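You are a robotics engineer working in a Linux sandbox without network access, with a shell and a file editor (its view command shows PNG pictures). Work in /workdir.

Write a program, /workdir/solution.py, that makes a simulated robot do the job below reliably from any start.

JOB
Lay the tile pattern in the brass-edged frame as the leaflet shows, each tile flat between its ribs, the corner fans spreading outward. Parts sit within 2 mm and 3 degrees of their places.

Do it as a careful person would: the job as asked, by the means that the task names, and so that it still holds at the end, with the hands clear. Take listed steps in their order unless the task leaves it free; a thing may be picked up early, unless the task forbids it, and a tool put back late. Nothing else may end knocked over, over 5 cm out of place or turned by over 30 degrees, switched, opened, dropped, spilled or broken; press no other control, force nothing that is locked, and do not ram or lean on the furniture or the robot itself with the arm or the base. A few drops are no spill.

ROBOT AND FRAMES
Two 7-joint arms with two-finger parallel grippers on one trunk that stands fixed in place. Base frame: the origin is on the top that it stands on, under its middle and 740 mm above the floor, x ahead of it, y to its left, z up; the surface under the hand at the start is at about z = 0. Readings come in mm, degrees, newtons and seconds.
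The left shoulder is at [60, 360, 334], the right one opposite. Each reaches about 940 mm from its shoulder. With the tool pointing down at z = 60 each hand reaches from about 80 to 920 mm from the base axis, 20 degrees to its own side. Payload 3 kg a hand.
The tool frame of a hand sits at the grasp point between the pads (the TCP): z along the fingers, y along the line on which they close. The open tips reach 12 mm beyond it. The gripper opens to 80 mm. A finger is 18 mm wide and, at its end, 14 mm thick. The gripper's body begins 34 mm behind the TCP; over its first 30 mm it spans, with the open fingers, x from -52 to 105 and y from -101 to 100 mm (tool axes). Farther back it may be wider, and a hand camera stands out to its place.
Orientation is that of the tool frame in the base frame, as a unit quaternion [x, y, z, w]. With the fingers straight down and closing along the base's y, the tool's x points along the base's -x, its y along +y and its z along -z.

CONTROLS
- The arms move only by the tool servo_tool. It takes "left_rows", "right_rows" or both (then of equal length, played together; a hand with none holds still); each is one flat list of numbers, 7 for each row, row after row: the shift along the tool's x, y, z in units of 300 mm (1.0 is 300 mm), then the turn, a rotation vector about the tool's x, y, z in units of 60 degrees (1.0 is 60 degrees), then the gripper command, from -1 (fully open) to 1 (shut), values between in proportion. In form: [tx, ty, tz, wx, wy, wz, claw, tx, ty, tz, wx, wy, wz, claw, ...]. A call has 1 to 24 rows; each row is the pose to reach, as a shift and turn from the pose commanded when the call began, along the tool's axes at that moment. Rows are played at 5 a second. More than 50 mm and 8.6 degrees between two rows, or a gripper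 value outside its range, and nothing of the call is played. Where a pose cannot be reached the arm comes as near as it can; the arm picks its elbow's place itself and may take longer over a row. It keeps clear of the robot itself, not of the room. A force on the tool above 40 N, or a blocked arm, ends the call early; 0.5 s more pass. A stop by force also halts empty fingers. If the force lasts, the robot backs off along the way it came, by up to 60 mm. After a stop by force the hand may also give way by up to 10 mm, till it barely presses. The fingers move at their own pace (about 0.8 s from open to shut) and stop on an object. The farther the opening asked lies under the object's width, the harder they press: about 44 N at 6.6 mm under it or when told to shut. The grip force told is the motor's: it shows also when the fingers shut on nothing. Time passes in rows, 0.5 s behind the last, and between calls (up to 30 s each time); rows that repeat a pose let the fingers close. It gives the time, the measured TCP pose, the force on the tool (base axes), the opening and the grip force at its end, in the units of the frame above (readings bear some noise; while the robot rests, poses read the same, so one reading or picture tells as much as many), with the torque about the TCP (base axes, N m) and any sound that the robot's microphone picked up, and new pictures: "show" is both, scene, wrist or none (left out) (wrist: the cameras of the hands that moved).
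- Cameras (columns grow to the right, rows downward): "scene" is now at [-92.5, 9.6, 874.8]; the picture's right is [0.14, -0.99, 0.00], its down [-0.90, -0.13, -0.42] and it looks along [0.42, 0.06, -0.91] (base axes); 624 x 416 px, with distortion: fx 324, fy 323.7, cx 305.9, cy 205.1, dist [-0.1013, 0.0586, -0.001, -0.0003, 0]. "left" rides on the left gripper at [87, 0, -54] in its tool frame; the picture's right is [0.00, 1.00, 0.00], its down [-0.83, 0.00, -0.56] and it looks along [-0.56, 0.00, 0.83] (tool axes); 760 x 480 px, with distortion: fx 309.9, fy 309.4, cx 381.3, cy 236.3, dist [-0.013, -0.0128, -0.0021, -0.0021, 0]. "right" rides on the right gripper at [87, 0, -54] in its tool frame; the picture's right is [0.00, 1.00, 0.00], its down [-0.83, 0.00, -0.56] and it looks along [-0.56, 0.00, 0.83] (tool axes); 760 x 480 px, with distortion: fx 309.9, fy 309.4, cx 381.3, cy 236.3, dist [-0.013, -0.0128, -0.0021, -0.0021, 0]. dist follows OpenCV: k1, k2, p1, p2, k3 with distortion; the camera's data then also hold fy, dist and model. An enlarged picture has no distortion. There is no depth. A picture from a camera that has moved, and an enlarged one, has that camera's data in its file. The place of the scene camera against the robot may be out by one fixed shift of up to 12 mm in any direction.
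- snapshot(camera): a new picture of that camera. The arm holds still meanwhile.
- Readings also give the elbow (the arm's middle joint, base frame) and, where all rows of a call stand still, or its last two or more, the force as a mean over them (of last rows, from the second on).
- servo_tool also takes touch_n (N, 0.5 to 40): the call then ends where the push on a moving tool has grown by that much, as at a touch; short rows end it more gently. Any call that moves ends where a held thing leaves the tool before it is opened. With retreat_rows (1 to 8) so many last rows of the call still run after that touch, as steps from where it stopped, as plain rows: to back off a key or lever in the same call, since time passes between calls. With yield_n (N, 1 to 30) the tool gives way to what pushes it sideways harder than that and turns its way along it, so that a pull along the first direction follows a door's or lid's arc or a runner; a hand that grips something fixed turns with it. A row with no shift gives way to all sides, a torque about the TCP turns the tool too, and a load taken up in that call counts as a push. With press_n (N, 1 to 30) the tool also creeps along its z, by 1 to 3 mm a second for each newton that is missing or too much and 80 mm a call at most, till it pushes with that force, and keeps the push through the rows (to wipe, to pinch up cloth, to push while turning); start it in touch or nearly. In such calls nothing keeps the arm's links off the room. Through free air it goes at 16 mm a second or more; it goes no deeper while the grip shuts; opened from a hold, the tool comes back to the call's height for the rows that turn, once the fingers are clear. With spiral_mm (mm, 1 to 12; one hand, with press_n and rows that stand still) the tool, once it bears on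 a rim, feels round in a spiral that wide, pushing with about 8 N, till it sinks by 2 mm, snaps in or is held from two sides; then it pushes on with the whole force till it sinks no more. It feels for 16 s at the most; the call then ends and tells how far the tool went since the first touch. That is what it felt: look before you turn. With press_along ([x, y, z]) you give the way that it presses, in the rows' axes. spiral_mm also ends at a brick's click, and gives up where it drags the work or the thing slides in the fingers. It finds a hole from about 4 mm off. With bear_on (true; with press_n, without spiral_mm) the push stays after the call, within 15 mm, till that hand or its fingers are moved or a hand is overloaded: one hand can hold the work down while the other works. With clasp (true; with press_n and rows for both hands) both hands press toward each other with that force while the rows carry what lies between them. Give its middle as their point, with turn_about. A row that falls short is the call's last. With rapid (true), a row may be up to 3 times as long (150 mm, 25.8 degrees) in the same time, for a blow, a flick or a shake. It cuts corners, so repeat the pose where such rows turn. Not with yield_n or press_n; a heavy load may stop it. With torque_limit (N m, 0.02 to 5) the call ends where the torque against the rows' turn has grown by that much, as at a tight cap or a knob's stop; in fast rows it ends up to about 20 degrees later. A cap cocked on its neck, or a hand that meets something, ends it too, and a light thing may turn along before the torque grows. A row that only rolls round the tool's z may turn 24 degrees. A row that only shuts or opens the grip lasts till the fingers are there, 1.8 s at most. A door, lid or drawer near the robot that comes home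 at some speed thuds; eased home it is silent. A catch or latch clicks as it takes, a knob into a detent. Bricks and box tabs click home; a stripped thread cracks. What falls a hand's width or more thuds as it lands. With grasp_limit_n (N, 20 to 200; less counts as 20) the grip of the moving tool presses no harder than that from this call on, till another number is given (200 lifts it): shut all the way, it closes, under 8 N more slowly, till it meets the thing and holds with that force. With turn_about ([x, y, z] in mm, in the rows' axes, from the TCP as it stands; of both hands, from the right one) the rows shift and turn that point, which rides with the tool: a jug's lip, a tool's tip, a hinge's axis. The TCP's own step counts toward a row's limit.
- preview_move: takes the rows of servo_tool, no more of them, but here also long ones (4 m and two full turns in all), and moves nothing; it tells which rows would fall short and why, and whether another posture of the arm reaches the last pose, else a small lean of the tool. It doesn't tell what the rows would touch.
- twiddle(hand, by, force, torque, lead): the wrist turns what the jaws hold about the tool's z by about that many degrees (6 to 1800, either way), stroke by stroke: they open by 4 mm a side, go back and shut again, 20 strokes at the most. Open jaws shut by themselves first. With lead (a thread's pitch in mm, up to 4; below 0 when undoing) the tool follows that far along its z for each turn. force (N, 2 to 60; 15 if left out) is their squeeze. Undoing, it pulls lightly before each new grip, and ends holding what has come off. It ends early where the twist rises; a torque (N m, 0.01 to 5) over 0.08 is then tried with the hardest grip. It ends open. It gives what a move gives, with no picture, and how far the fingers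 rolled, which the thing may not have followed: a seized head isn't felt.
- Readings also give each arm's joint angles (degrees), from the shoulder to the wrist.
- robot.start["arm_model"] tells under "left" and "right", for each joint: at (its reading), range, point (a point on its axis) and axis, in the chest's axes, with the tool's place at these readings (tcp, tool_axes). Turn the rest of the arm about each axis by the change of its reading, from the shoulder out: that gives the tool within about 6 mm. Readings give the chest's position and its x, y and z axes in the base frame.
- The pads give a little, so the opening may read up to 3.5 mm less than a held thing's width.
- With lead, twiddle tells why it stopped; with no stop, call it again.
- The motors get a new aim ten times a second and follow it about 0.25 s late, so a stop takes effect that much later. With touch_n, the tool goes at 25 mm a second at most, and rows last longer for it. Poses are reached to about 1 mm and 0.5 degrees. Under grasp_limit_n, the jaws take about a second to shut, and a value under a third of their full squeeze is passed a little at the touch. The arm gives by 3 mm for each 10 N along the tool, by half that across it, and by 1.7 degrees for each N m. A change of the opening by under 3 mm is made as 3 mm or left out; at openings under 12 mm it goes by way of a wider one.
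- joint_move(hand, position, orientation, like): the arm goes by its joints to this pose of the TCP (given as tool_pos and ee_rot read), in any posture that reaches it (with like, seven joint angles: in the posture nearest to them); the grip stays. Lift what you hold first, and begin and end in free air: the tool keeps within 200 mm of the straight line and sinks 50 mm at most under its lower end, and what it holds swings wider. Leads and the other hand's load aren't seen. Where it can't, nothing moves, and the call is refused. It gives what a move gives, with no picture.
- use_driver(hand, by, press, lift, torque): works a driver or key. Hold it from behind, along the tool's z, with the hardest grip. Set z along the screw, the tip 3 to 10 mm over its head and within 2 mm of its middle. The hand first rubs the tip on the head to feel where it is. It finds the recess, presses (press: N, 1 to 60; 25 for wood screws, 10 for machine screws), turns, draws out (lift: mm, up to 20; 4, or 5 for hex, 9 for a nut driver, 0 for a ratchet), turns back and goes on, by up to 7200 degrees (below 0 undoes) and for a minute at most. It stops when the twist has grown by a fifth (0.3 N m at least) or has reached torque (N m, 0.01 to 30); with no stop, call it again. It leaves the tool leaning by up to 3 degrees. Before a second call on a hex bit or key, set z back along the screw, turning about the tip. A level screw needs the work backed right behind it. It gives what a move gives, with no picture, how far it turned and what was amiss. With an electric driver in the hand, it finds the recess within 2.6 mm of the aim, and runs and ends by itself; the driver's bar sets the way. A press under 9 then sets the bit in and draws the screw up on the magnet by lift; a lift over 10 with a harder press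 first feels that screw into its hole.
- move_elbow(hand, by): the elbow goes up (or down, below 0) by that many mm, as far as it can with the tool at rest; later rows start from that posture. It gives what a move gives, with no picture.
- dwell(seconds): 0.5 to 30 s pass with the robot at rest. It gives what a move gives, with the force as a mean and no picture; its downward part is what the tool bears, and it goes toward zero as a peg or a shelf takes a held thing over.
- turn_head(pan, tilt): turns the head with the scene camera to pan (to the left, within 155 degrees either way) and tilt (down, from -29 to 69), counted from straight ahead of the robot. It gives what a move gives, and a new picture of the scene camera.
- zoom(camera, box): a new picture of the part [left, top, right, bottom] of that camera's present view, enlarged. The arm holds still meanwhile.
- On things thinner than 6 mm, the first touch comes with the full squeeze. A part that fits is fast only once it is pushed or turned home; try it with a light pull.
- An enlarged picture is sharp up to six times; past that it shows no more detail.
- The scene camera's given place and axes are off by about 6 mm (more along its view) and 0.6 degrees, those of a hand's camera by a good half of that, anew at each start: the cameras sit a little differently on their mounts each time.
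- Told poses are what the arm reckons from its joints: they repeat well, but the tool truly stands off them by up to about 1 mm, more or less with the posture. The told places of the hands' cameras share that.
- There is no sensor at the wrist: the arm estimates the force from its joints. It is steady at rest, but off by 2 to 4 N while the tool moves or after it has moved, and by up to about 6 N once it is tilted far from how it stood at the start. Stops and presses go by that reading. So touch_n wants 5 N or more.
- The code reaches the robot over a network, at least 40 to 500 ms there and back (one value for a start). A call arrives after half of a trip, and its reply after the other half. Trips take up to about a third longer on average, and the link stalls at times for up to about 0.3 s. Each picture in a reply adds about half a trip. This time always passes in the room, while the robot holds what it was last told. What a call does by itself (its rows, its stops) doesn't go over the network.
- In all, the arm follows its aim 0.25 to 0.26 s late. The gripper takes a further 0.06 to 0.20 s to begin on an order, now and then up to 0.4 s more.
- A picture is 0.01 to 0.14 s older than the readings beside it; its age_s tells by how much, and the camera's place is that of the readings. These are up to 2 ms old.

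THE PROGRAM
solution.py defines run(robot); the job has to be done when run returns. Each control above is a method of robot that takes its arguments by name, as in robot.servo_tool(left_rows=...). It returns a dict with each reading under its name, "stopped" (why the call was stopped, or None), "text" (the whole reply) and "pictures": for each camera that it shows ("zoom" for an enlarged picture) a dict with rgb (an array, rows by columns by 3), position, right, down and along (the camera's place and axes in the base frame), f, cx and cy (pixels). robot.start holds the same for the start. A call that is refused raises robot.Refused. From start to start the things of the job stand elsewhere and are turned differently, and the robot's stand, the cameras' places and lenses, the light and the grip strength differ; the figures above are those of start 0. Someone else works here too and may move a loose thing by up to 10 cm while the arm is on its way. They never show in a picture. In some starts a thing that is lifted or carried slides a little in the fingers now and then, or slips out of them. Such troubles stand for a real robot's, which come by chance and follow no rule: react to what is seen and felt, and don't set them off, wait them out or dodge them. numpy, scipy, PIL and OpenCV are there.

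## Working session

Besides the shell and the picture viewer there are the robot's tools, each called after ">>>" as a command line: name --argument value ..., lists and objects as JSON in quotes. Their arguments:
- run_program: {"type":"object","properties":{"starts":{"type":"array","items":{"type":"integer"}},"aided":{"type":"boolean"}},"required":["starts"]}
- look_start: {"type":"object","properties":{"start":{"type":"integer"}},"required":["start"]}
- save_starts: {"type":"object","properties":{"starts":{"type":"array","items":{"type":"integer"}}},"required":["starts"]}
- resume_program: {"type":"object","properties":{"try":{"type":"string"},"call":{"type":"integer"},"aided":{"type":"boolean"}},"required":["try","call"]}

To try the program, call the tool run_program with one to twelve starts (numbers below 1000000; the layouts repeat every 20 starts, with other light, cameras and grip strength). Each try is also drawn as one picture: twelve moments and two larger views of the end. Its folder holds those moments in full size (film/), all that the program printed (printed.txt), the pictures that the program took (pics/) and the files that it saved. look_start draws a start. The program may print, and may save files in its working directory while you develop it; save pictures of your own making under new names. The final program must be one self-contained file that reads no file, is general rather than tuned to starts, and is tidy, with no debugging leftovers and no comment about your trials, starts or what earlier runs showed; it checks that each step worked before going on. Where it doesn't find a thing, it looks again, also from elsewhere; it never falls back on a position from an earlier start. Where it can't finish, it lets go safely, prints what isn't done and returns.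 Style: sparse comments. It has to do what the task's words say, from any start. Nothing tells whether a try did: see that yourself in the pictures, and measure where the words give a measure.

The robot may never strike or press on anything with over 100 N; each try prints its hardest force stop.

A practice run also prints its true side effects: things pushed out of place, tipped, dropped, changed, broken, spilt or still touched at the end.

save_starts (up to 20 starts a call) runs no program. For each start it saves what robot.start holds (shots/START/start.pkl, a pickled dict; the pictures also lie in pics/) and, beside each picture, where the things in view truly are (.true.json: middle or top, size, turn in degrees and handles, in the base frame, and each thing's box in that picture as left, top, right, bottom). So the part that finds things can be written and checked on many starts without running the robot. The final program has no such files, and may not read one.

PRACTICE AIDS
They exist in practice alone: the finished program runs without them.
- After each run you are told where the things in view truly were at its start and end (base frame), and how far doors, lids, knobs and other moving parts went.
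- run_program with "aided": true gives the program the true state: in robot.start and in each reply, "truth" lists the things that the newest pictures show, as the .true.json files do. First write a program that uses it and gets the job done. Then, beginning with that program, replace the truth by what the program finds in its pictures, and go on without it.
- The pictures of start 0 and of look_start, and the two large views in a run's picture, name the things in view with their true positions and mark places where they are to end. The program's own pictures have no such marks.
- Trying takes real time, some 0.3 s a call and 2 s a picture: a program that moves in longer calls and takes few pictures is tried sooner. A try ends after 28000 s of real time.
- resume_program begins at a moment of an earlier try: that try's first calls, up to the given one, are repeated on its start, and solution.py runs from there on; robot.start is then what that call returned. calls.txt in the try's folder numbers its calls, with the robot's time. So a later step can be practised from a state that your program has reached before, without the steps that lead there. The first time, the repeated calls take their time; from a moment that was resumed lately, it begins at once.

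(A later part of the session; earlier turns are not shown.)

```bash
cd /workdir; ls; ls runs | tail -20; cat dev/lg.sh dev/pv.sh dev/build.sh dev/clean.sh; wc -l dev/p*.py dev/hook.py
```

```text
dev
pics
runs
shots
solution.py
start0
021_start53
021_start54
021_start56
021_start58
022_start1
022_start17
023_start101
023_start60
023_start61
023_start70
023_start74
023_start77
023_start79
023_start80
023_start81
023_start97
024_start14
024_start17
024_start4
024_start7
#!/bin/bash
grep -v -E "cand|calib 1 |leaflet|untwist| aim | table | grip " /workdir/runs/$1/log.txt | sed -E 's/ +/ /g; s/Pocket\(kind=//; s/\[ /[/g; s/another posture of the arm reaches the last pose/AP/; s/preview row [0-9, ]+/preview/' | cut -c1-${2:-150}
#!/bin/bash
/workdir/dev/lg.sh $1 400 | sed -E 's/the arm would meet //; s/no clear posture reaches the last pose from here/NO/; s/it does with the tool turned by//; s/degrees about.*//; s/ degrees//; s/short by //; s/ \(1 is at the shoulder\)//' | cut -c1-${2:-100}
#!/bin/bash
cd /workdir; cat dev/p1_geom.py dev/p2_vision.py dev/p3_arm.py dev/p4_job.py dev/hook.py > solution.py; python3 -m py_compile solution.py && rm -rf __pycache__
#!/bin/bash
cd /workdir; cat dev/p1_geom.py dev/p2_vision.py dev/p3_arm.py dev/p4_job.py | grep -v -E '^\s*note\(' | python3 -c "
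import sys,re
s=sys.stdin.read(); s=re.sub(r'\n{4,}','\n\n\n',s).rstrip()+'\n'; sys.stdout.write(s)" > solution.py; python3 -m py_compile solution.py && rm -rf __pycache__; wc -l solution.py; grep -n "note" solution.py
  180 dev/p1_geom.py
  392 dev/p2_vision.py
  175 dev/p3_arm.py
  643 dev/p4_job.py
   82 dev/hook.py
 1472 total
```

```bash
cd /workdir; cat dev/p1_geom.py dev/p2_vision.py
```

```text
"""Lay the tile pattern in the brass-edged frame.

The cameras are calibrated on the frame's brass edge. Each tile is then pinched by its sides,
measured in the hand, lowered into its pocket and pressed to feel that it lies flat.

Lengths are in mm, angles in degrees. A pose is (x, y, z, yaw, pitch, roll) or its 4 x 4 matrix.
A hand's axes have z up and y along the closing line; a tile's origin is the middle of its
underside, with x along its length.
"""
from collections import namedtuple
from itertools import islice, product

import cv2
import numpy as np
from numpy.linalg import inv, norm
from scipy.ndimage import gaussian_filter, gaussian_filter1d
from scipy.optimize import least_squares
from scipy.spatial.transform import Rotation

Pocket = namedtuple('Pocket', 'kind x y yaw')
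Tile = namedtuple('Tile', 'kind pose')
Box = namedtuple('Box', 'pose half')
Grasp = namedtuple('Grasp', 'cost arm tile pose opening')

# In the leaflet's order. A corner tile's fan spreads toward its own +x, +y.
POCKETS = [
    Pocket('flower', 0, 0, 0),
    Pocket('green', 44, -22, 90), Pocket('green', -44, 22, 90),
    Pocket('cream', 22, 44, 0), Pocket('cream', -22, -44, 0),
    Pocket('border', 82, 0, 90), Pocket('border', -82, 0, 90),
    Pocket('border', 0, 82, 0), Pocket('border', 0, -82, 0),
    Pocket('corner', 82, 82, 0), Pocket('corner', -82, 82, 90),
    Pocket('corner', -82, -82, 180), Pocket('corner', 82, -82, 270),
]
SIZE = {'flower': (40, 40), 'green': (84, 40), 'cream': (84, 40),
        'border': (128, 28), 'corner': (28, 28)}
SYMMETRY = {'flower': 90, 'green': 180, 'cream': 180, 'border': 180, 'corner': 360}
THICK, ROUNDING = 12.0, 0.8
FAN_CENTRE, FAN_RADII = -13.0, (9.0, 14.8, 22.7)

# The frame: heights of its bed and brass, and the brass in section as (distance out, height).
BED, BRASS, FRAME_HALF = 12.0, 18.0, 118.0
BRASS_EDGES = np.array([(97.3, 12.0), (98.3, 18.0), (100.4, 18.0), (100.4, 10.5)])
CARD_WIDTH, CARD_LENGTH, CARD_LEAN, CARD_FOOT = 420.0, 302.0, 28.7, 193.0
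CARD_EDGE = np.array([0.7, 0, 5.2])

TIP = 12.3  # fingertip beyond the grasp point
BITE = 9.0  # how far down a tile's side the fingers reach
HOVER = 62.0
PATIENCE = 16  # steps in a row that may pass without a tile being laid
RUBBING = [(1, 0), (1, 1), (-1, 1), (-1, -1), (1, -1), (1, 0), (0, 0)]
TOOL_AXES = np.diag([-1.0, 1.0, -1.0])
RANDOM = np.random.default_rng(0)


class Retry(Exception):
    """A step failed, but the job can go on."""


class Stuck(Exception):
    """The job cannot be finished."""


# Geometry

def matrix(q):
    q = np.asarray(q, float)
    turn = Rotation.from_euler('ZYX', q[..., 3:].reshape(-1, 3), degrees=True).as_matrix()
    pose = np.zeros(q.shape[:-1] + (4, 4))
    pose[..., :3, :3] = turn.reshape(q.shape[:-1] + (3, 3))
    pose[..., :3, 3] = q[..., :3]
    pose[..., 3, 3] = 1
    return pose


def six(x=0.0, y=0.0, z=0.0, yaw=0.0, pitch=0.0, roll=0.0):
    return np.array([x, y, z, yaw, pitch, roll], float)


def at(*args, **kwargs):
    return matrix(six(*args, **kwargs))


def wrap(angle):
    return (angle + 180) % 360 - 180


def values(pose, near_yaw=0.0):
    q = np.r_[pose[:3, 3], Rotation.from_matrix(pose[:3, :3]).as_euler('ZYX', degrees=True)]
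    q[3] = near_yaw + wrap(q[3] - near_yaw)
    return q


def placed(pose, points):
    return np.asarray(points, float) @ pose[:3, :3].T + pose[:3, 3]


def unit(v):
    return v / np.maximum(norm(v, axis=-1, keepdims=True), 1e-9)


def ramp(v, zero, one):
    return np.clip((v - zero) / (one - zero), 0, 1)


def block(xs, ys, zs):
    return np.array(list(product(xs, ys, zs)), float)


def between(stops, step, turn):
    """Poses along the straight pieces through the stops, without the first stop."""
    path = []
    for a, b in zip(stops, stops[1:]):
        count = max(1, int(np.ceil(max(norm((b - a)[:3]) / step, norm((b - a)[3:]) / turn))))
        path += list(np.linspace(a, b, count + 1)[1:])


def tile_points(tile):
    length, width = SIZE[tile.kind]
    return placed(tile.pose, block((-length / 2, length / 2), (-width / 2, width / 2), (0, THICK)))


def is_flat(tile):
    """Whether a tile lies on the bare table."""
    return abs(tile_points(tile)[::2, 2]).max() < 3


def flattened(tile):
    x, y, _, yaw = values(tile.pose)[:4]
    return Tile(tile.kind, at(x, y, 0, yaw))


def centred(tile):
    """A tile given in a hand's axes, put square and midway between the pads."""
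    turn = 90 * round(values(tile.pose)[3] / 90)
    x, _, z, _, pitch, _ = values(tile.pose @ at(yaw=-turn))
    return Tile(tile.kind, at(x, 0, z, 0, pitch) @ at(yaw=turn))


def tile_box(tile):
    return Box(tile.pose @ at(z=THICK / 2), np.r_[SIZE[tile.kind], THICK] / 2)


def finger_hulls(gap, tip=TIP):
    hulls = []
    for side in (-1, 1):
        inner = side * gap / 2
        hulls.append(np.vstack([block((-9, 9), (inner, inner + side * 14), (-tip,)),
                                block((-9, 9), (inner, inner + side * 15.5), (10,))]))
        hulls.append(np.vstack([block((-10, 10), (inner + side * 3, inner + side * 17), (8,)),
                                block((-12, 12), (inner + side * 8, inner + side * 33), (36,))]))
    return hulls


HAND_HULLS = [
    np.vstack([block((-24, 24), (-95, 95), (34,)), block((-24, 24), (-101, 101), (45, 112))]),
    block((24, 52), (-17, 17), (41, 80)),
    block((-112, -24), (-30, 30), (41, 84)),
    np.array([(55 * np.cos(a), 55 * np.sin(a), z)
              for a in np.arange(12) * np.pi / 6 for z in (108, 290)]),
    block((0, 66), (-66, 66), (110, 146)),
]


def clearance(poses, hulls, boxes):
    """For each pose the least distance, by separating axes, from its hulls to the boxes."""
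    local = inv(poses.reshape(-1, 4, 4))[:, None] @ np.array([b.pose for b in boxes])
    axes = local[..., :3, :3].swapaxes(-1, -2)
    own = np.broadcast_to(np.eye(3), axes.shape)
    crossed = np.cross(own[..., None, :], axes[..., None, :, :]).reshape(axes.shape[:2] + (9, 3))
    ways = unit(np.concatenate([own, axes, crossed], 2) + (0, 0, 1e-6))
    middle = (ways * local[..., None, :3, 3]).sum(-1)
    extent = (abs(ways @ local[..., :3, :3]) * np.array([b.half for b in boxes])[:, None]).sum(-1)
    least = np.inf
    for hull in hulls:
        spans = ways @ hull.T - middle[..., None]
        least = np.minimum(least, (np.maximum(spans.min(-1), -spans.max(-1)) - extent).max(-1).min(-1))
    return least


# Vision

def sample(image, pixels):
    return cv2.remap(image, pixels.astype(np.float32), None, cv2.INTER_LINEAR, borderValue=(np.nan,) * 4)


class View:
    """A picture with its camera; what the given hulls cover reads as NaN."""

    def __init__(self, picture, mount, hulls=()):
        self.told = np.eye(4)
        axes = np.array([picture['right'], picture['down'], picture['along']]).T
        self.told[:3, :3] = Rotation.from_matrix(axes).as_matrix()
        self.told[:3, 3] = picture['position']
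        self.focal = np.array([picture['f'], picture.get('fy', picture['f'])])
        self.centre = np.array([picture['cx'], picture['cy']])
        self.dist = picture.get('dist', [0] * 5)
        self.pose = self.told @ mount
        self.rgb = cv2.GaussianBlur(np.asarray(picture['rgb'], np.float32), (0, 0), 0.6)
        covered = np.zeros(self.rgb.shape[:2], np.uint8)
        for hull in hulls:
            cv2.fillConvexPoly(covered, cv2.convexHull(np.round(self.project(hull)).astype(np.int32)), 1)
        self.rgb[covered > 0] = np.nan

    def project(self, points):
        local = placed(inv(self.pose), points)
        flat = np.clip(local[..., :2] / np.maximum(local[..., 2:], 1e-3), -1.7, 1.7)
        x, y = flat[..., 0], flat[..., 1]
        k1, k2, p1, p2, k3 = self.dist
        r2 = x * x + y * y
        gain = 1 + r2 * (k1 + r2 * (k2 + r2 * k3))
        bent = np.stack([x * gain + 2 * p1 * x * y + p2 * (r2 + 2 * x * x),
                         y * gain + 2 * p2 * x * y + p1 * (r2 + 2 * y * y)], -1)
        return np.where(abs(flat) < 1.7, bent * self.focal + self.centre, np.sign(flat) * 2e4)

    def colours(self, points):
        return sample(self.rgb, self.project(points))

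    def across(self, points, tangents, offsets):
        """Colour profiles across edges, with the edges' pixels and normals."""
        pixels = self.project(points)
        along = unit(self.project(points + tangents) - pixels)
        normals = along[:, ::-1] * (1, -1)
        line = pixels[:, None] + normals[:, None] * offsets[:, None]
        profiles = np.mean([sample(self.rgb, line + k * along[:, None]) for k in (-2, -1, 0, 1, 2)], 0)
        return profiles, pixels, normals


def ground(xs, ys, z):
    return np.stack(np.broadcast_arrays(xs[:, None], ys[None, :], float(z)), -1)


def shades(rgb, reference=None):
    """How much each sample is of each glaze, judged against the wood of the table."""
    logs = np.log(rgb + 6)
    tones = np.stack([logs[..., 0] - logs[..., 1], logs[..., 2] - logs[..., 1], logs[..., 1]], -1)
    if reference is None:
        wood = (abs(tones[..., 0] - 0.33) < 0.15) & (abs(tones[..., 1] + 0.6) < 0.2)
        reference = np.median(tones[wood], 0) if wood.sum() > 50 else np.array([0.33, -0.58, 4.3])
    red, pale, light = np.moveaxis(np.nan_to_num(tones - reference), -1, 0)
    hue = red + 0.45 * np.maximum(pale, 0)
    neutral = ramp(pale, 0.1, 0.22) * ramp(abs(hue), 0.3, 0.15)
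    ochre = ramp(-pale, 0.2, 0.4) * ramp(light, -0.9, -0.6)
    border = ramp(hue, 0.17, 0.4)
    return {'green': ramp(-hue, 0.12, 0.3), 'border': border,
            'cream': neutral * ramp(light, -0.25, 0.05), 'ochre': ochre,
            'flower': np.maximum(ochre, 0.6 * border), 'corner': np.maximum(neutral, ochre),
            'white': neutral * ramp(light, 0.05, 0.25), 'black': neutral * ramp(light, -0.6, -0.95),
            'bed': ramp(pale, 0.12, 0.25), 'reference': reference}


def rectangles(evidence, size, step, yaws, least, rim=8.0):
    """Peaks (score, row, column, yaw) where a rectangle is filled and its rim is not."""
    reach = int((norm(size) / 2 + 2 * rim) / step)
    x, y = np.mgrid[-reach:reach + 1, -reach:reach + 1] * step
    scores = []
    for a in np.radians(yaws):
        out = np.maximum(abs(x * np.cos(a) + y * np.sin(a)) - size[0] / 2,
                         abs(y * np.cos(a) - x * np.sin(a)) - size[1] / 2)
        inside, outside = ramp(out, 0, -step), ramp(abs(out - rim), rim / 2 + step, rim / 2)
        kernel = inside / inside.sum() - outside / outside.sum()
        scores.append(cv2.filter2D(evidence.astype(np.float32), -1, kernel,
                                   borderType=cv2.BORDER_CONSTANT))
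    best, turn = np.max(scores, 0), np.argmax(scores, 0)
    window = np.ones((int(size[1] / step) | 1,) * 2, np.uint8)
    peaks = np.argwhere((best == cv2.dilate(best, window)) & (best > least))
    return sorted(((best[i, j], i, j, yaws[turn[i, j]]) for i, j in peaks), reverse=True)[:12]


def tile_edges(kind, eye):
    """Edges (points, tangent, sharp) that a tile shows to an eye given in its own axes."""
    middle = np.array([0, 0, 7.0])
    half = np.r_[SIZE[kind], 10] / 2 - ROUNDING
    basis, spread = np.eye(3), np.linspace(-0.92, 0.92, 14)[:, None]
    edges = []
    for i, sj, sk in product(range(3), (-1, 1), (-1, 1)):
        j, k = (i + 1) % 3, (i + 2) % 3
        facing = int(sj * (eye - middle)[j] > half[j]) + int(sk * (eye - middle)[k] > half[k])
        if not facing:
            continue
        outward = sj * basis[j] + sk * basis[k]
        points = middle + outward * half + basis[i] * half * (spread[1::3] if i == 2 else spread)
        grazing = unit(np.cross(basis[i], eye - points[0]))
        bulge = unit(outward) if facing == 2 else grazing * np.sign(grazing @ outward)
        edges.append((points + ROUNDING * bulge, basis[i], facing == 1))
        if outward[2] < 0:
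            edges.append((points * (1, 1, 0) + 0.55 * outward * (1, 1, 0), basis[i], False))
    for radius in FAN_RADII if kind == 'corner' else ():
        a = np.radians(45 + 36 * spread)
        arc = np.hstack([np.cos(a), np.sin(a), 0 * a])
        edges.append((radius * arc + (FAN_CENTRE, FAN_CENTRE, THICK), np.cross(basis[2], arc), True))
    return edges


def edge_responses(view, pose, edges, moves):
    """For each edge point: colour steps across it, their slope in each move, and if it is seen."""
    points = np.vstack([p for p, _, _ in edges])
    tangents = np.vstack([np.broadcast_to(t, p.shape) for p, t, _ in edges]) @ pose[:3, :3].T
    _, pixels, normals = view.across(placed(pose, points), tangents, np.zeros(1))
    slopes = np.array([((view.project(placed(pose @ matrix(move / 100), points)) - pixels) * normals).sum(1)
                       for move in moves]).T * 100
    step = np.clip(3 * np.percentile(norm(slopes, axis=1), 90) / 45, 0.33, 3.3)
    profiles = view.across(placed(pose, points), tangents, np.arange(-50, 51) * step)[0]
    blur = max(1.0 / step, 1.6)
    profiles /= np.nan_to_num(profiles, nan=60).mean(1, keepdims=True) + 12
    jump = 2.5 * blur * norm(gaussian_filter1d(profiles, blur, axis=1, order=1, truncate=3), axis=2)
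    return np.nan_to_num(jump / (jump + 0.3), nan=0.15), slopes / step, ~np.isnan(jump[:, 50])


def fit_edges(views, pose, edges_of, spread):
    """Pose near the given one that puts a thing's edges on colour steps, and each edge's support."""
    for share, soft in ((1, 0.4), (0.35, 0.3), (0.12, 0.0), (0.05, 0.0)):
        moves = np.diag(spread)[spread > 0] * share
        shown = [edges_of(placed(inv(pose), view.pose[:3, 3])) for view in views]
        parts = [edge_responses(view, pose, edges, moves) for view, edges in zip(views, shown)]
        response, slopes, seen = (np.concatenate(part) for part in zip(*parts))
        edges = sum(shown, [])
        weights = np.concatenate([[1 if sharp else soft] * len(p) for p, _, sharp in edges]) * seen
        mean, scatter, index = np.zeros(len(moves)), np.eye(len(moves)), np.arange(len(seen))
        for count in (3000, 1500, 800, 500, 400, 300, 300, 300):
            tries = RANDOM.multivariate_normal(mean, scatter, count, method='cholesky')
            place = np.clip(tries @ slopes.T + 50, 0, 99.99)
            low = place.astype(int)
            found = response[index, low] * (low + 1 - place) + response[index, low + 1] * (place - low)
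            score = found @ weights / max(weights.sum(), 1) - 0.003 * (tries ** 2).sum(1) * share
            elite = tries[np.argsort(-score)[:40]]
            mean = elite[:10].mean(0)
            scatter = 1.3 * (elite - mean).T @ (elite - mean) / 40 + 1e-8 * np.eye(len(moves))
        pose = pose @ matrix(mean @ moves)
    there = np.rint(slopes @ mean + 50).astype(int)[:, None] + np.arange(-3, 4)
    there = response[index[:, None], np.clip(there, 0, 100)].max(1)
    parts = np.split(np.where(seen, there, np.nan), np.cumsum([len(p) for p, _, _ in edges])[:-1])
    support = [np.nanmean(part) for part, (_, _, sharp) in zip(parts, edges)
               if sharp and len(part) > 5 and np.isfinite(part).sum() > 2]
    return pose, np.array(support)


def fit_tile(views, tile, spread):
    """The tile moved onto its edges in the views, and how well its outline is borne out."""
    pose, support = fit_edges(views, tile.pose, lambda eye: tile_edges(tile.kind, eye), spread)
    quality = np.sort(support)[:2 * len(views)].mean() if len(support) > 1 else 0.0
    return Tile(tile.kind, pose), quality


def top_face(view, tile):
    points = ground(*(np.arange(2.5 - size / 2, size / 2 - 2) for size in SIZE[tile.kind]), THICK)
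    return points, view.colours(placed(tile.pose, points))


def onto_fan(view, tile, turns=(0, 90, 180, 270)):
    """A corner tile turned so that its fan matches the view best, and how well that is."""
    options = []
    for turn in turns:
        turned = Tile(tile.kind, tile.pose @ at(yaw=turn))
        points, rgb = top_face(view, turned)
        radius = norm(points[..., :2] - FAN_CENTRE, axis=-1)
        fan = 0.6 * (radius < FAN_RADII[0]) + ((radius > FAN_RADII[1]) & (radius < FAN_RADII[2]))
        seen = ~np.isnan(rgb[..., 0])
        match = np.corrcoef(fan[seen], rgb[..., 0][seen])[0, 1] if seen.mean() > 0.6 else 0
        options.append((turned, np.nan_to_num(match)))
    return max(options, key=lambda option: option[1])


def likeness(view, tile, reference):
    """How well the view shows this tile's top face where it is thought to be."""
    if tile.kind == 'corner':
        return onto_fan(view, tile, (0,))[1]
    face = shades(top_face(view, tile)[1], reference)
    if tile.kind == 'flower':
        return min(1, 1.5 * face['ochre'].mean(), 5 * face['border'].mean())
    return face[tile.kind].mean()


def find_tiles(view, points, hidden, kinds):
    """Tiles (score, tile) of these kinds that lie whole within a grid of points on the table."""
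    rgb = view.colours(points)
    rgb[hidden] = np.nan
    shade = shades(rgb)
    step = points[1, 0, 0] - points[0, 0, 0]
    found = []
    for kind in kinds:
        length, width = SIZE[kind]
        yaws = np.arange(0, 90 if length == width else 180, 6 if length > 100 else 9)
        for score, i, j, yaw in rectangles(shade[kind], (length, width), step, yaws, 0.5):
            tile = Tile(kind, at(*points[i, j, :2], 0, yaw))
            if kind == 'corner':
                tile = onto_fan(view, tile, range(0, 360, 15))[0]
            tile, quality = fit_tile([view], tile, six(2.5, 2.5, 0, 120 / length + 2))
            if kind == 'corner':
                tile = onto_fan(view, tile)[0]
            match = likeness(view, tile, shade['reference'])
            note('cand', kind, values(tile.pose)[[0, 1, 3]], score, quality, match)
            if quality > 0.35 and match > 0.5:
                found.append((score + quality + match, tile))
    return found


def sweep(views, kind, layers):
    """For layers of points in space: the look of a tile's face, and edges as doubled angles."""
    total, count = 0, 0
    for view in views:
        shade = shades(view.rgb)
        face = {'cream': (shade['white'] + shade['cream']) / 2,
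                'corner': np.max([shade['black'], shade['white'], shade['ochre']], 0)}.get(kind, shade[kind])
        image = np.dstack([face, np.log(cv2.GaussianBlur(view.rgb, (0, 0), 0.9) + 12)]).astype(np.float32)
        volume = np.array([sample(image, view.project(layer)) for layer in layers])
        dx, dy = np.gradient(volume[..., 1:], axis=(1, 2))
        edges = np.stack([(dx * dx - dy * dy).sum(-1), (2 * dx * dy).sum(-1)], -1)
        size = np.sqrt(norm(edges, axis=-1, keepdims=True)) + 1e-6
        volume = np.concatenate([volume[..., :1], edges / size / (size + 0.07)], -1)
        seen = np.isfinite(volume).all(-1, keepdims=True)
        total, count = total + np.where(seen, volume, 0), count + seen
    return total / np.maximum(count, 2)


def heights(boxes, points):
    """How high the boxes stand over points on the table."""
    return np.max([(abs(placed(inv(box.pose), points)[..., :2]) < box.half[:2]).all(-1)
                   * (box.pose[2, 3] + box.half[2]) for box in boxes], 0)


def find_fallen(views, kind, near, boxes):
    """The tile that rests near a point at any height and tilt, on the table or the boxes, or None."""
    step, reach = 1.5, 110
    xs, ys = near[:2, None] + step * np.arange(-reach, reach + 1)
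    layers = [ground(xs, ys, z) for z in np.arange(0, 57, step)]
    volume, floor = sweep(views, kind, layers), heights(boxes, layers[0])
    half, along = np.r_[SIZE[kind], 0] / 2, np.linspace(-0.85, 0.85, 8)
    rim = np.vstack([block(along, (-1,), (0,)), block(along, (1,), (0,)), block((-1, 1), along, (0,))]) * half
    inside = block(along, (-0.7, 0, 0.7), (0,)) * half

    def cells(poses, points, z):
        world = (points + (0, 0, z)) @ poses[:, :3, :3].swapaxes(1, 2) + poses[:, None, :3, 3]
        index = np.rint((world - layers[0][0, 0]) / step).astype(int)[..., [2, 0, 1]]
        return tuple(np.moveaxis(index.clip(0, np.array(volume.shape[:3]) - 1), -1, 0))

    def scores(poses, volume):
        turn = 2 * np.arctan2(poses[:, 1, :1], poses[:, 0, :1])
        edges = volume[cells(poses, rim, THICK)]
        edges = (edges[..., 1] * np.cos(turn) + edges[..., 2] * np.sin(turn)).reshape(-1, 4, 8).mean(2)
        outline = np.sqrt((edges * (-1, -1, 1, 1)).clip(0, None) + 0.02).mean(1)
        face = volume[cells(poses, inside, THICK)][..., 0].mean(1)
        z, x, y = cells(poses, inside, 0)
        gaps = z * step - floor[x, y]
        sunk, afloat = (-gaps - 1.5).clip(0, None).mean(1), (gaps.min(1) - 6).clip(0, None)
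        height, away = poses[:, 2, 3], abs(poses[:, :2, 3] - near[:2]).max(1)
        astray = (poses[:, 2, 2] < 0.75) | (away > 130) | (height < -3)
        return outline * (0.3 + face) - 0.15 * sunk - 0.03 * afloat - 0.003 * height - astray

    starts = six(*near[:2]) + RANDOM.uniform(-1, 1, (120000, 6)) * six(125, 125, 0, 90)
    below = floor[cells(matrix(starts), inside, 0)[1:]]
    starts[:, 2] = (below.max(1) + below.mean(1)) / 2 + RANDOM.uniform(0, 3, len(starts))
    poses = matrix(starts)
    for blur, keep in ((2.5, 150), (1.2, 60), (0.5, 30)):
        soft = gaussian_filter(volume, (blur, blur, blur, 0)) * (1, 1 + blur, 1 + blur)
        poses = poses[np.argsort(-scores(poses, soft))[:keep]]
        for shrink in blur * 0.8 ** np.arange(6):
            jitter = RANDOM.normal(size=(keep, 40, 6)) * six(1.5, 1.2, 1.2, 60 / half[0], 60 / half[0], 3)
            tries = np.concatenate([poses[:, None], poses[:, None] @ matrix(jitter * shrink)], 1)
            found = scores(tries.reshape(-1, 4, 4), soft).reshape(keep, -1)
            poses = tries[np.arange(keep), found.argmax(1)]
    tile = Tile(kind, poses[found.max(1).argmax()])
    if kind == 'corner':
        tile = max((onto_fan(view, tile) for view in views), key=lambda option: option[1])[0]
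    tile, quality = fit_tile(views, tile, six(1, 1, 1, 1, 1.5, 2))
    match = sorted(likeness(view, tile, shades(view.rgb)['reference']) for view in views)[-2]
    note('fallen', kind, values(tile.pose), found.max(), quality, match)
    return tile if found.max() > 0.82 and quality > 0.33 and match > 0.6 else None


def mosaic(views, points):
    """The mean colour of each point in the views that show it."""
    rgb = np.array([view.colours(points) for view in views])
    count = np.isfinite(rgb).sum(0)
    return np.nansum(rgb, 0) / np.where(count > 0, count, np.nan)


def find_frame(views):
    """Rough pose of the frame from its grey bed, or None."""
    points = ground(np.arange(120, 700, 3.0), np.arange(-450, 450, 3.0), BED)
    shade = shades(mosaic(views, points))
    for _, i, j, yaw in rectangles(shade['bed'], (194, 194), 3.0, np.arange(-20, 21, 2), 0.6, 12):
        return six(*points[i, j, :2], 0, yaw)
    return None


def brass_points(view, frame, window):
    """Points (side, edge, place along it, pixel, normal) on the brass strip's two outlines."""
    rows, along, offsets = [], np.linspace(-90, 90, 46), np.arange(-30, 30.1, 0.25)
    for side in range(4):
        pose = matrix(frame) @ at(yaw=90 * side)
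        eye = placed(inv(pose), view.pose[:3, 3])[0]
        for edge, sign in ((0 if eye < 94 else 1, 1), (2 if eye < 100 else 3, -1)):
            out, up = BRASS_EDGES[edge]
            points = placed(pose, np.c_[0 * along + out, along, 0 * along + up])
            rgb, pixels, normals = view.across(points, pose[:3, 1], offsets)
            scale = ((view.project(points + pose[:3, 0]) - pixels) * normals).sum(1)[:, None]
            brass = (rgb[..., 1] - rgb[..., 2]) / (rgb[..., 1] + rgb[..., 2] + 10)
            rise = np.nan_to_num(gaussian_filter1d(brass, 2, axis=1, order=1)) * 4 * sign * np.sign(scale)
            best = np.where(abs(offsets) < np.clip(window * abs(scale), 1.5, 29), rise, -1).argmax(1)
            for n, k in enumerate(best):
                before, peak, after = rise[n, k - 1:k + 2]
                if peak > max(0.035, before, after):
                    shift = offsets[k] + 0.125 * (before - after) / (before - 2 * peak + after)
                    rows.append([side, edge, along[n], *(pixels[n] + shift * normals[n]), *normals[n]])
    return np.array(rows).reshape(-1, 7)


def calibrate(views, mount, frame, mount_spread, frame_spread, windows):
    """Fit a camera's mount and the frame's pose to the brass edges in the views."""
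    spread = np.r_[mount_spread, frame_spread]
    guess, free = np.r_[mount, frame], np.flatnonzero(spread)

    def state(x):
        full = guess.copy()
        full[free] += x * spread[free]
        for view in views:
            view.pose = view.told @ matrix(full[:6])
        return full[:6], full[6:]

    def misfits(x):
        pose, parts = matrix(state(x)[1]), [x]
        for view, rows in zip(views, seen):
            angle, (out, up) = rows[:, 0] * np.pi / 2, BRASS_EDGES[rows[:, 1].astype(int)].T
            points = np.c_[out * np.cos(angle) - rows[:, 2] * np.sin(angle),
                           out * np.sin(angle) + rows[:, 2] * np.cos(angle), up]
            parts.append(((view.project(placed(pose, points)) - rows[:, 3:5]) * rows[:, 5:]).sum(1))
        return np.concatenate(parts)

    x = np.zeros(len(free))
    for window in windows:
        frame = state(x)[1]
        seen = [brass_points(view, frame, window) for view in views]
        fit = least_squares(misfits, x, loss='soft_l1', f_scale=0.5)
        x = fit.x
    good = (abs(fit.fun[len(x):]) < 1.5).sum() / len(views)
    note('calib', len(views), *state(x), good, np.median(abs(fit.fun)))
    return (*state(x), good > 120)


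def leaflet_edges(eye):
    lean = np.radians(CARD_LEAN)
    up, share = np.array([np.sin(lean), 0, np.cos(lean)]), np.linspace(0.03, 0.97, 30)[:, None]
    edges = [(CARD_EDGE + (share - 0.5) * (0, CARD_WIDTH, 0), np.array([0, 1.0, 0]), True)]
    return edges + [(CARD_EDGE + (0, y, 0) + up * 90 * share[::2], up, True)
                    for y in (-CARD_WIDTH / 2, CARD_WIDTH / 2)]


def find_leaflet(view, frame):
    """Pose of the middle of the leaflet's lower edge, or None."""
    points = ground(frame[0] + np.arange(110, 330, 2.0), frame[1] + np.arange(-400, 400, 2.0), CARD_EDGE[2])
    white = shades(view.colours(points))['bed'].astype(np.float32)
    span = int(CARD_WIDTH / 2)
    strip = cv2.blur(white, (span, 5), borderType=cv2.BORDER_CONSTANT)
    score = strip[6:] - strip[:-6]
    i, j = np.unravel_index(score.argmax(), score.shape)
    pose, support = fit_edges([view], at(*points[i + 3, j, :2]), leaflet_edges, six(3, 8, 0, 2))
    note('leaflet', values(pose), score[i, j], support)
    return pose if len(support) == 3 and np.sort(support)[1] > 0.3 else None


def behind_leaflet(leaflet, eye, points):
    """Which points on the table the leaflet hides from the eye, or stands on."""
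    card = inv(leaflet @ at(pitch=CARD_LEAN))
    start, ends = placed(card, eye), placed(card, points)
    share = start[0] / np.where(abs(start[0] - ends[..., 0]) < 1e-6, 1e-6, start[0] - ends[..., 0])
    hits = start + share[..., None] * (ends - start)
    on_card = (abs(hits[..., 1]) < CARD_WIDTH / 2 + 3) & (hits[..., 2] < CARD_LENGTH + 5)
    foot = abs(placed(inv(leaflet @ at(CARD_FOOT / 2)), points)[..., :2])
    return (share > 0) & (share < 1) & on_card | (foot < (CARD_FOOT / 2, CARD_WIDTH / 2)).all(-1)
```

```bash
cd /workdir; cat dev/p3_arm.py; cat dev/hook.py
```

```text
# Arms

def zoom_box(view, points):
    """A box of the picture's shape around the points, within the picture."""
    size = np.array(view.rgb.shape[1::-1], float)
    pixels = np.clip(view.project(points), 0, size)
    low, high = pixels.min(0), pixels.max(0)
    half = size / 2 * np.clip(((high - low) / size).max(), 0.2, 1)
    middle = np.clip((low + high) / 2, half, size - half)
    return [int(round(v)) for v in np.r_[middle - half, middle + half]]


def tip_depth(pitch):
    """How far the lowest corner of a fingertip lies under the grasp point."""
    return TIP * np.cos(np.radians(pitch)) + 9 * abs(np.sin(np.radians(pitch)))


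def backed_off(q, distance):
    return q + np.r_[distance * matrix(q)[:3, 2], 0, 0, 0]


class Arm:
    def __init__(self, robot, name):
        self.robot, self.name, self.side = robot, name, 1 if name == 'left' else -1
        self.model = {key: np.array(value) for key, value in robot.start['arm_model'][name].items()}
        self.chest = at(*robot.start['chest position'])
        self.shoulder = placed(self.chest, self.model['point'][1])
        self.parking = six(200, 700 * self.side, 300, 70 * self.side)
        self.read(robot.start)
        self.aim, self.opening = self.pose.copy(), 80.0
        self.lens = View(robot.start['pictures'][name], np.eye(4))
        self.camera = inv(matrix(self.pose)) @ self.lens.told
        self.mount, self.frame = six(), None
        self.held, self.parked_joints = None, None

    def read(self, reply):
        pose = at(*reply[self.name + '_tool_pos'])
        pose[:3, :3] = Rotation.from_quat(reply[self.name + '_ee_rot']).as_matrix() @ TOOL_AXES
        self.joints = np.array(reply[self.name + '_joint angles'])
        self.pose = values(pose, self.bearing(pose[:3, 3]) + self.side * self.joints[6])
        self.gap = reply[self.name + '_finger_gap']

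    def bearing(self, points):
        away = points - self.shoulder
        return np.degrees(np.arctan2(away[..., 1], away[..., 0]))

    def slack(self, path):
        """Rough margin of the elbow (mm) and of the wrist's roll (degrees) along a path."""
        path = np.atleast_2d(path)
        up = matrix(path)[:, :3, 2]
        flange = path[:, :3] + 210 * up - self.shoulder
        wrist = flange - 88 * unit(flange - up * (flange * up).sum(1, keepdims=True))
        span = norm(wrist, axis=1)
        roll = self.side * (path[:, 3] - self.bearing(flange + self.shoulder))
        least, most = self.model['range'][6]
        return np.min([span - 216, 708 - span, roll - least - 4, most - 4 - roll])

    def hand_poses(self, postures):
        """Where rows of joint angles put the hand."""
        poses = at(*self.model['tcp'])
        poses[:3, :3] = Rotation.from_matrix(self.model['tool_axes'].T @ TOOL_AXES).as_matrix()
        turns = (postures - self.model['at']).T
        for turn, axis, point in zip(turns[::-1], self.model['axis'][::-1], self.model['point'][::-1]):
            step = np.tile(at(*point), (len(turn), 1, 1))
            step[:, :3, :3] = Rotation.from_rotvec(np.outer(turn, axis), degrees=True).as_matrix()
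            poses = step @ at(*-point) @ poses
        return self.chest @ poses

    def hulls(self):
        return HAND_HULLS + finger_hulls(50) + ([tile_points(self.held)] if self.held else [])

    def rows(self, path):
        steps = inv(matrix(self.aim)) @ matrix(path)
        turns = Rotation.from_matrix(steps[:, :3, :3]).as_rotvec(degrees=True)
        for k in range(1, len(turns)):
            if norm(turns[k] - turns[k - 1]) > 180:
                turns[k] -= 360 * unit(turns[k])
        claw = np.full((len(path), 1), 1 - self.opening / 40)
        rows = np.hstack([steps[:, :3, 3] @ TOOL_AXES / 300, turns @ TOOL_AXES / 60, claw])
        return {self.name + '_rows': rows.ravel().tolist()}

    def reaches(self, stops):
        """Whether the robot expects to get through these poses from where the hand is."""
        for step in (80, 130, 200, 400, 1000):
            path = between([self.aim, *stops], step, 20 + step / 10)
            if len(path) <= 24:
                break
        reply = self.robot.preview_move(**self.rows(path[:24]))
        return not any('fall short' in key for key in reply)

    def play(self, path, **options):
        """Run the poses as rows; returns why the move ended early, if it did."""
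        for first in range(0, len(path), 20):
            part = path[first:first + 20]
            rows = self.rows(np.vstack([between([self.aim, part[0]], 45, 7.5), part[1:], part[-1]]))
            reply = self.robot.servo_tool(**rows, show='none', **options)
            self.read(reply)
            lag = part[-1] - self.pose
            if reply['stopped'] or abs(lag).max() > 6:
                self.aim = self.pose.copy()
                return reply['stopped'] or 'the arm fell short'
            self.aim = self.pose + np.clip(lag, -0.6, 0.6)
        return None

    def go(self, *stops, **options):
        stopped = self.play(between([self.aim, *stops], 25 if self.held else 42, 7), **options)
        if stopped:
            raise Retry(f'the {self.name} arm stopped: {stopped}')

    def settle(self, goal, within):
        """Go warily to a pose and trim away what the joints' friction leaves."""
        self.go(goal, touch_n=15)
        for _ in range(4):
            error = goal - self.pose
            if (abs(error) < within).all():
                break
            self.go(self.aim + 0.7 * error)

    def take_postures(self, postures):
        """Go through rows of joint angles, as far as the robot agrees to."""
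        for joints, pose in zip(postures, self.hand_poses(postures)):
            turn = Rotation.from_matrix(pose[:3, :3] @ TOOL_AXES).as_quat()
            try:
                self.read(self.robot.joint_move(hand=self.name, position=pose[:3, 3].tolist(),
                                                orientation=turn.tolist(), like=joints.tolist()))
            except self.robot.Refused:
                note('REFUSED')
                return
            self.aim = self.pose.copy()
            note('posture', self.name, np.round(joints), np.round(self.joints - joints), self.pose - values(pose, self.pose[3]))
            if abs(self.joints - joints).max() > 25:
                return

    def feel(self, goal, expected_z, force=6.0):
        """Move toward the goal until something is touched; returns the height of the touch."""
        for _ in range(3):
            start = self.aim
            share = np.clip((start[2] - expected_z - 3) / (start[2] - goal[2]), 0, 1)
            near = start + share * (goal - start)
            path = np.vstack([between([start, near], 3.5, 5), between([near, goal], 0.8, 5)])
            before = self.pose[2]
            stopped = self.play(path, touch_n=force)
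            if not stopped:
                return None
            if self.pose[2] < expected_z + 1 or before - self.pose[2] < 0.7:
                break
        return self.pose[2]

    def rub(self, stops, force):
        """Slide the fingertips through the stops while they press down."""
        down = -matrix(self.aim)[2, :3] @ TOOL_AXES
        self.play(between([self.aim, *stops], 2.5, 2), press_n=force, press_along=down.tolist())

    def rise(self, height):
        if self.pose[2] < height:
            self.go(backed_off(self.aim, height - self.pose[2]))

    def grip(self, opening):
        self.opening = opening
        self.play(np.tile(self.aim, (3, 1)))

    def look(self, points=None):
        """A view from the hand's camera, enlarged around the points if any are given."""
        hand, mount = matrix(self.pose), matrix(self.mount)
        if points is None:
            picture = self.robot.snapshot(camera=self.name)['pictures'][self.name]
        else:
            self.lens.pose = hand @ self.camera @ mount
            picture = self.robot.zoom(camera=self.name, box=zoom_box(self.lens, points))['pictures']['zoom']
        spare = 0.3 if self.frame is not None else 5
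        hulls = [placed(hand, hull + spare * np.sign(hull - hull.mean(0)))
                 for hull in finger_hulls(self.gap, 9.3)]
        return View(picture, mount, hulls + [placed(hand, block((-38, 0), (-65, 65), (34,)))])



# ---- development hook ----
import pickle as _pk, time as _tm, traceback as _tb
np.set_printoptions(precision=2, suppress=True, linewidth=200)
_LOG = open('log.txt', 'w'); _REC = []; _N = [0]; _T0 = _tm.process_time()
def note(*a):
    print(_N[0], *[round(float(x), 2) if isinstance(x, (float, np.floating)) else x for x in a], file=_LOG, flush=True)
class _Proxy:
    def __init__(s, r): s._r = r; s.start = r.start; s.Refused = r.Refused
    def __getattr__(s, name):
        f = getattr(s._r, name)
        def call(**kw):
            r = f(**kw); _N[0] += 1
            for p in r.get('pictures', {}).values(): p['_n'] = _N[0]
            if name == 'preview_move':
                for k in r:
                    if 'fall short' in k: note('  preview', str(r[k])[:230])
            if r.get('stopped') and 'as much as was asked' not in r['stopped']: note('  STOP', r['stopped'][:200])
            for k in r:
                if 'sound' in k or 'heard' in k: note('  SOUND', r[k])
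            _REC.append(('call', _N[0], name, {k: v for k, v in kw.items() if 'rows' not in k}, {k: v for k, v in r.items() if k != 'pictures'}))
            return r
        return call
_vi = View.__init__
def _vinit(s, picture, mount, hulls=()):
    _vi(s, picture, mount, hulls); s._src = ({k: v for k, v in picture.items() if k != 'rgb'}, mount, hulls)
View.__init__ = _vinit
_ft = fit_tile
def fit_tile(views, tile, spread):
    r = _ft(views, tile, spread)
    import sys
    _REC.append(('fit', _N[0], sys._getframe(1).f_code.co_name, [v._src for v in views], tuple(tile), spread, tuple(r[0]), r[1])); return r
_ff = find_fallen
def find_fallen(views, kind, near, known):
    r = _ff(views, kind, near, known); _REC.append(('fallen', _N[0], [v._src for v in views], kind, near, [tuple(b) for b in known], r and tuple(r))); return r
_cal = calibrate
def calibrate(views, *a):
    r = _cal(views, *a); _REC.append(('cal', _N[0], [v._src for v in views], a, r)); return r
_SEED = 2; _INJ = [None]; _PD, _PM, _PS = 0.2, 0.15, 0.12
_lay = Job.lay
def _lay2(s, arm, pocket, target, yaw):
    g = _INJ[0]
    if g is not None:
        u = g.uniform()
        if u < _PD:
            end = values(target @ at(z=26) @ inv(arm.held.pose), yaw)
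            k = g.uniform(0.45, 1.0); q = arm.aim + k * (end - arm.aim); q[2] = end[2]; q[:2] += g.normal(0, 6, 2)
            s.travel(arm, q); note('INJECT drop', arm.held.kind, q)
            arm.grip(SIZE[arm.held.kind][1] + 10)
            raise Retry('injected drop')
        if u < _PD + _PM:
            a = g.uniform(0, 6.28); d = g.uniform(2, 4.0)
            note('INJECT misplace', d * np.cos(a), d * np.sin(a))
            target = at(d * np.cos(a), d * np.sin(a)) @ target
    return _lay(s, arm, pocket, target, yaw)
Job.lay = _lay2
_cs = Job.carry_straight
def _cs2(s, tiles, pockets):
    g = _INJ[0]
    if g is not None and g.uniform() < _PS and is_flat(tiles[0]):
        note('INJECT slide')
        if s.slide_aside(tiles, pockets): return True
    return _cs(s, tiles, pockets)
Job.carry_straight = _cs2
_ca = Job.calibrate_arm; _once = []
def _ca2(s, arm, higher):
    if _INJ[0] is not None and arm.name == 'right' and not _once:
        _once.append(1); s.look_from(arm, s.frame + six(z=70)); raise Retry('injected calibration stop')
    return _ca(s, arm, higher)
Job.calibrate_arm = _ca2
_lay3 = Job.lay
def _lay4(s, arm, pocket, target, yaw):
    if _INJ[0] is not None and len(s.laid) == 12 and abs(s.frame[1] - 50) < 10: raise ValueError('injected error')
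    return _lay3(s, arm, pocket, target, yaw)
Job.lay = _lay4
_run = run
def run(robot):
    if 'truth' in robot.start: _INJ[0] = np.random.default_rng(int(sum(abs(v) for v in robot.start['left_tool_pos']) * 10) + _SEED)
    try: _run(_Proxy(robot))
    except Exception: note(_tb.format_exc()); print(_tb.format_exc()[-400:])
    note('END cpu', _tm.process_time() - _T0); _pk.dump(_REC, open('rec.pkl', 'wb'))
```

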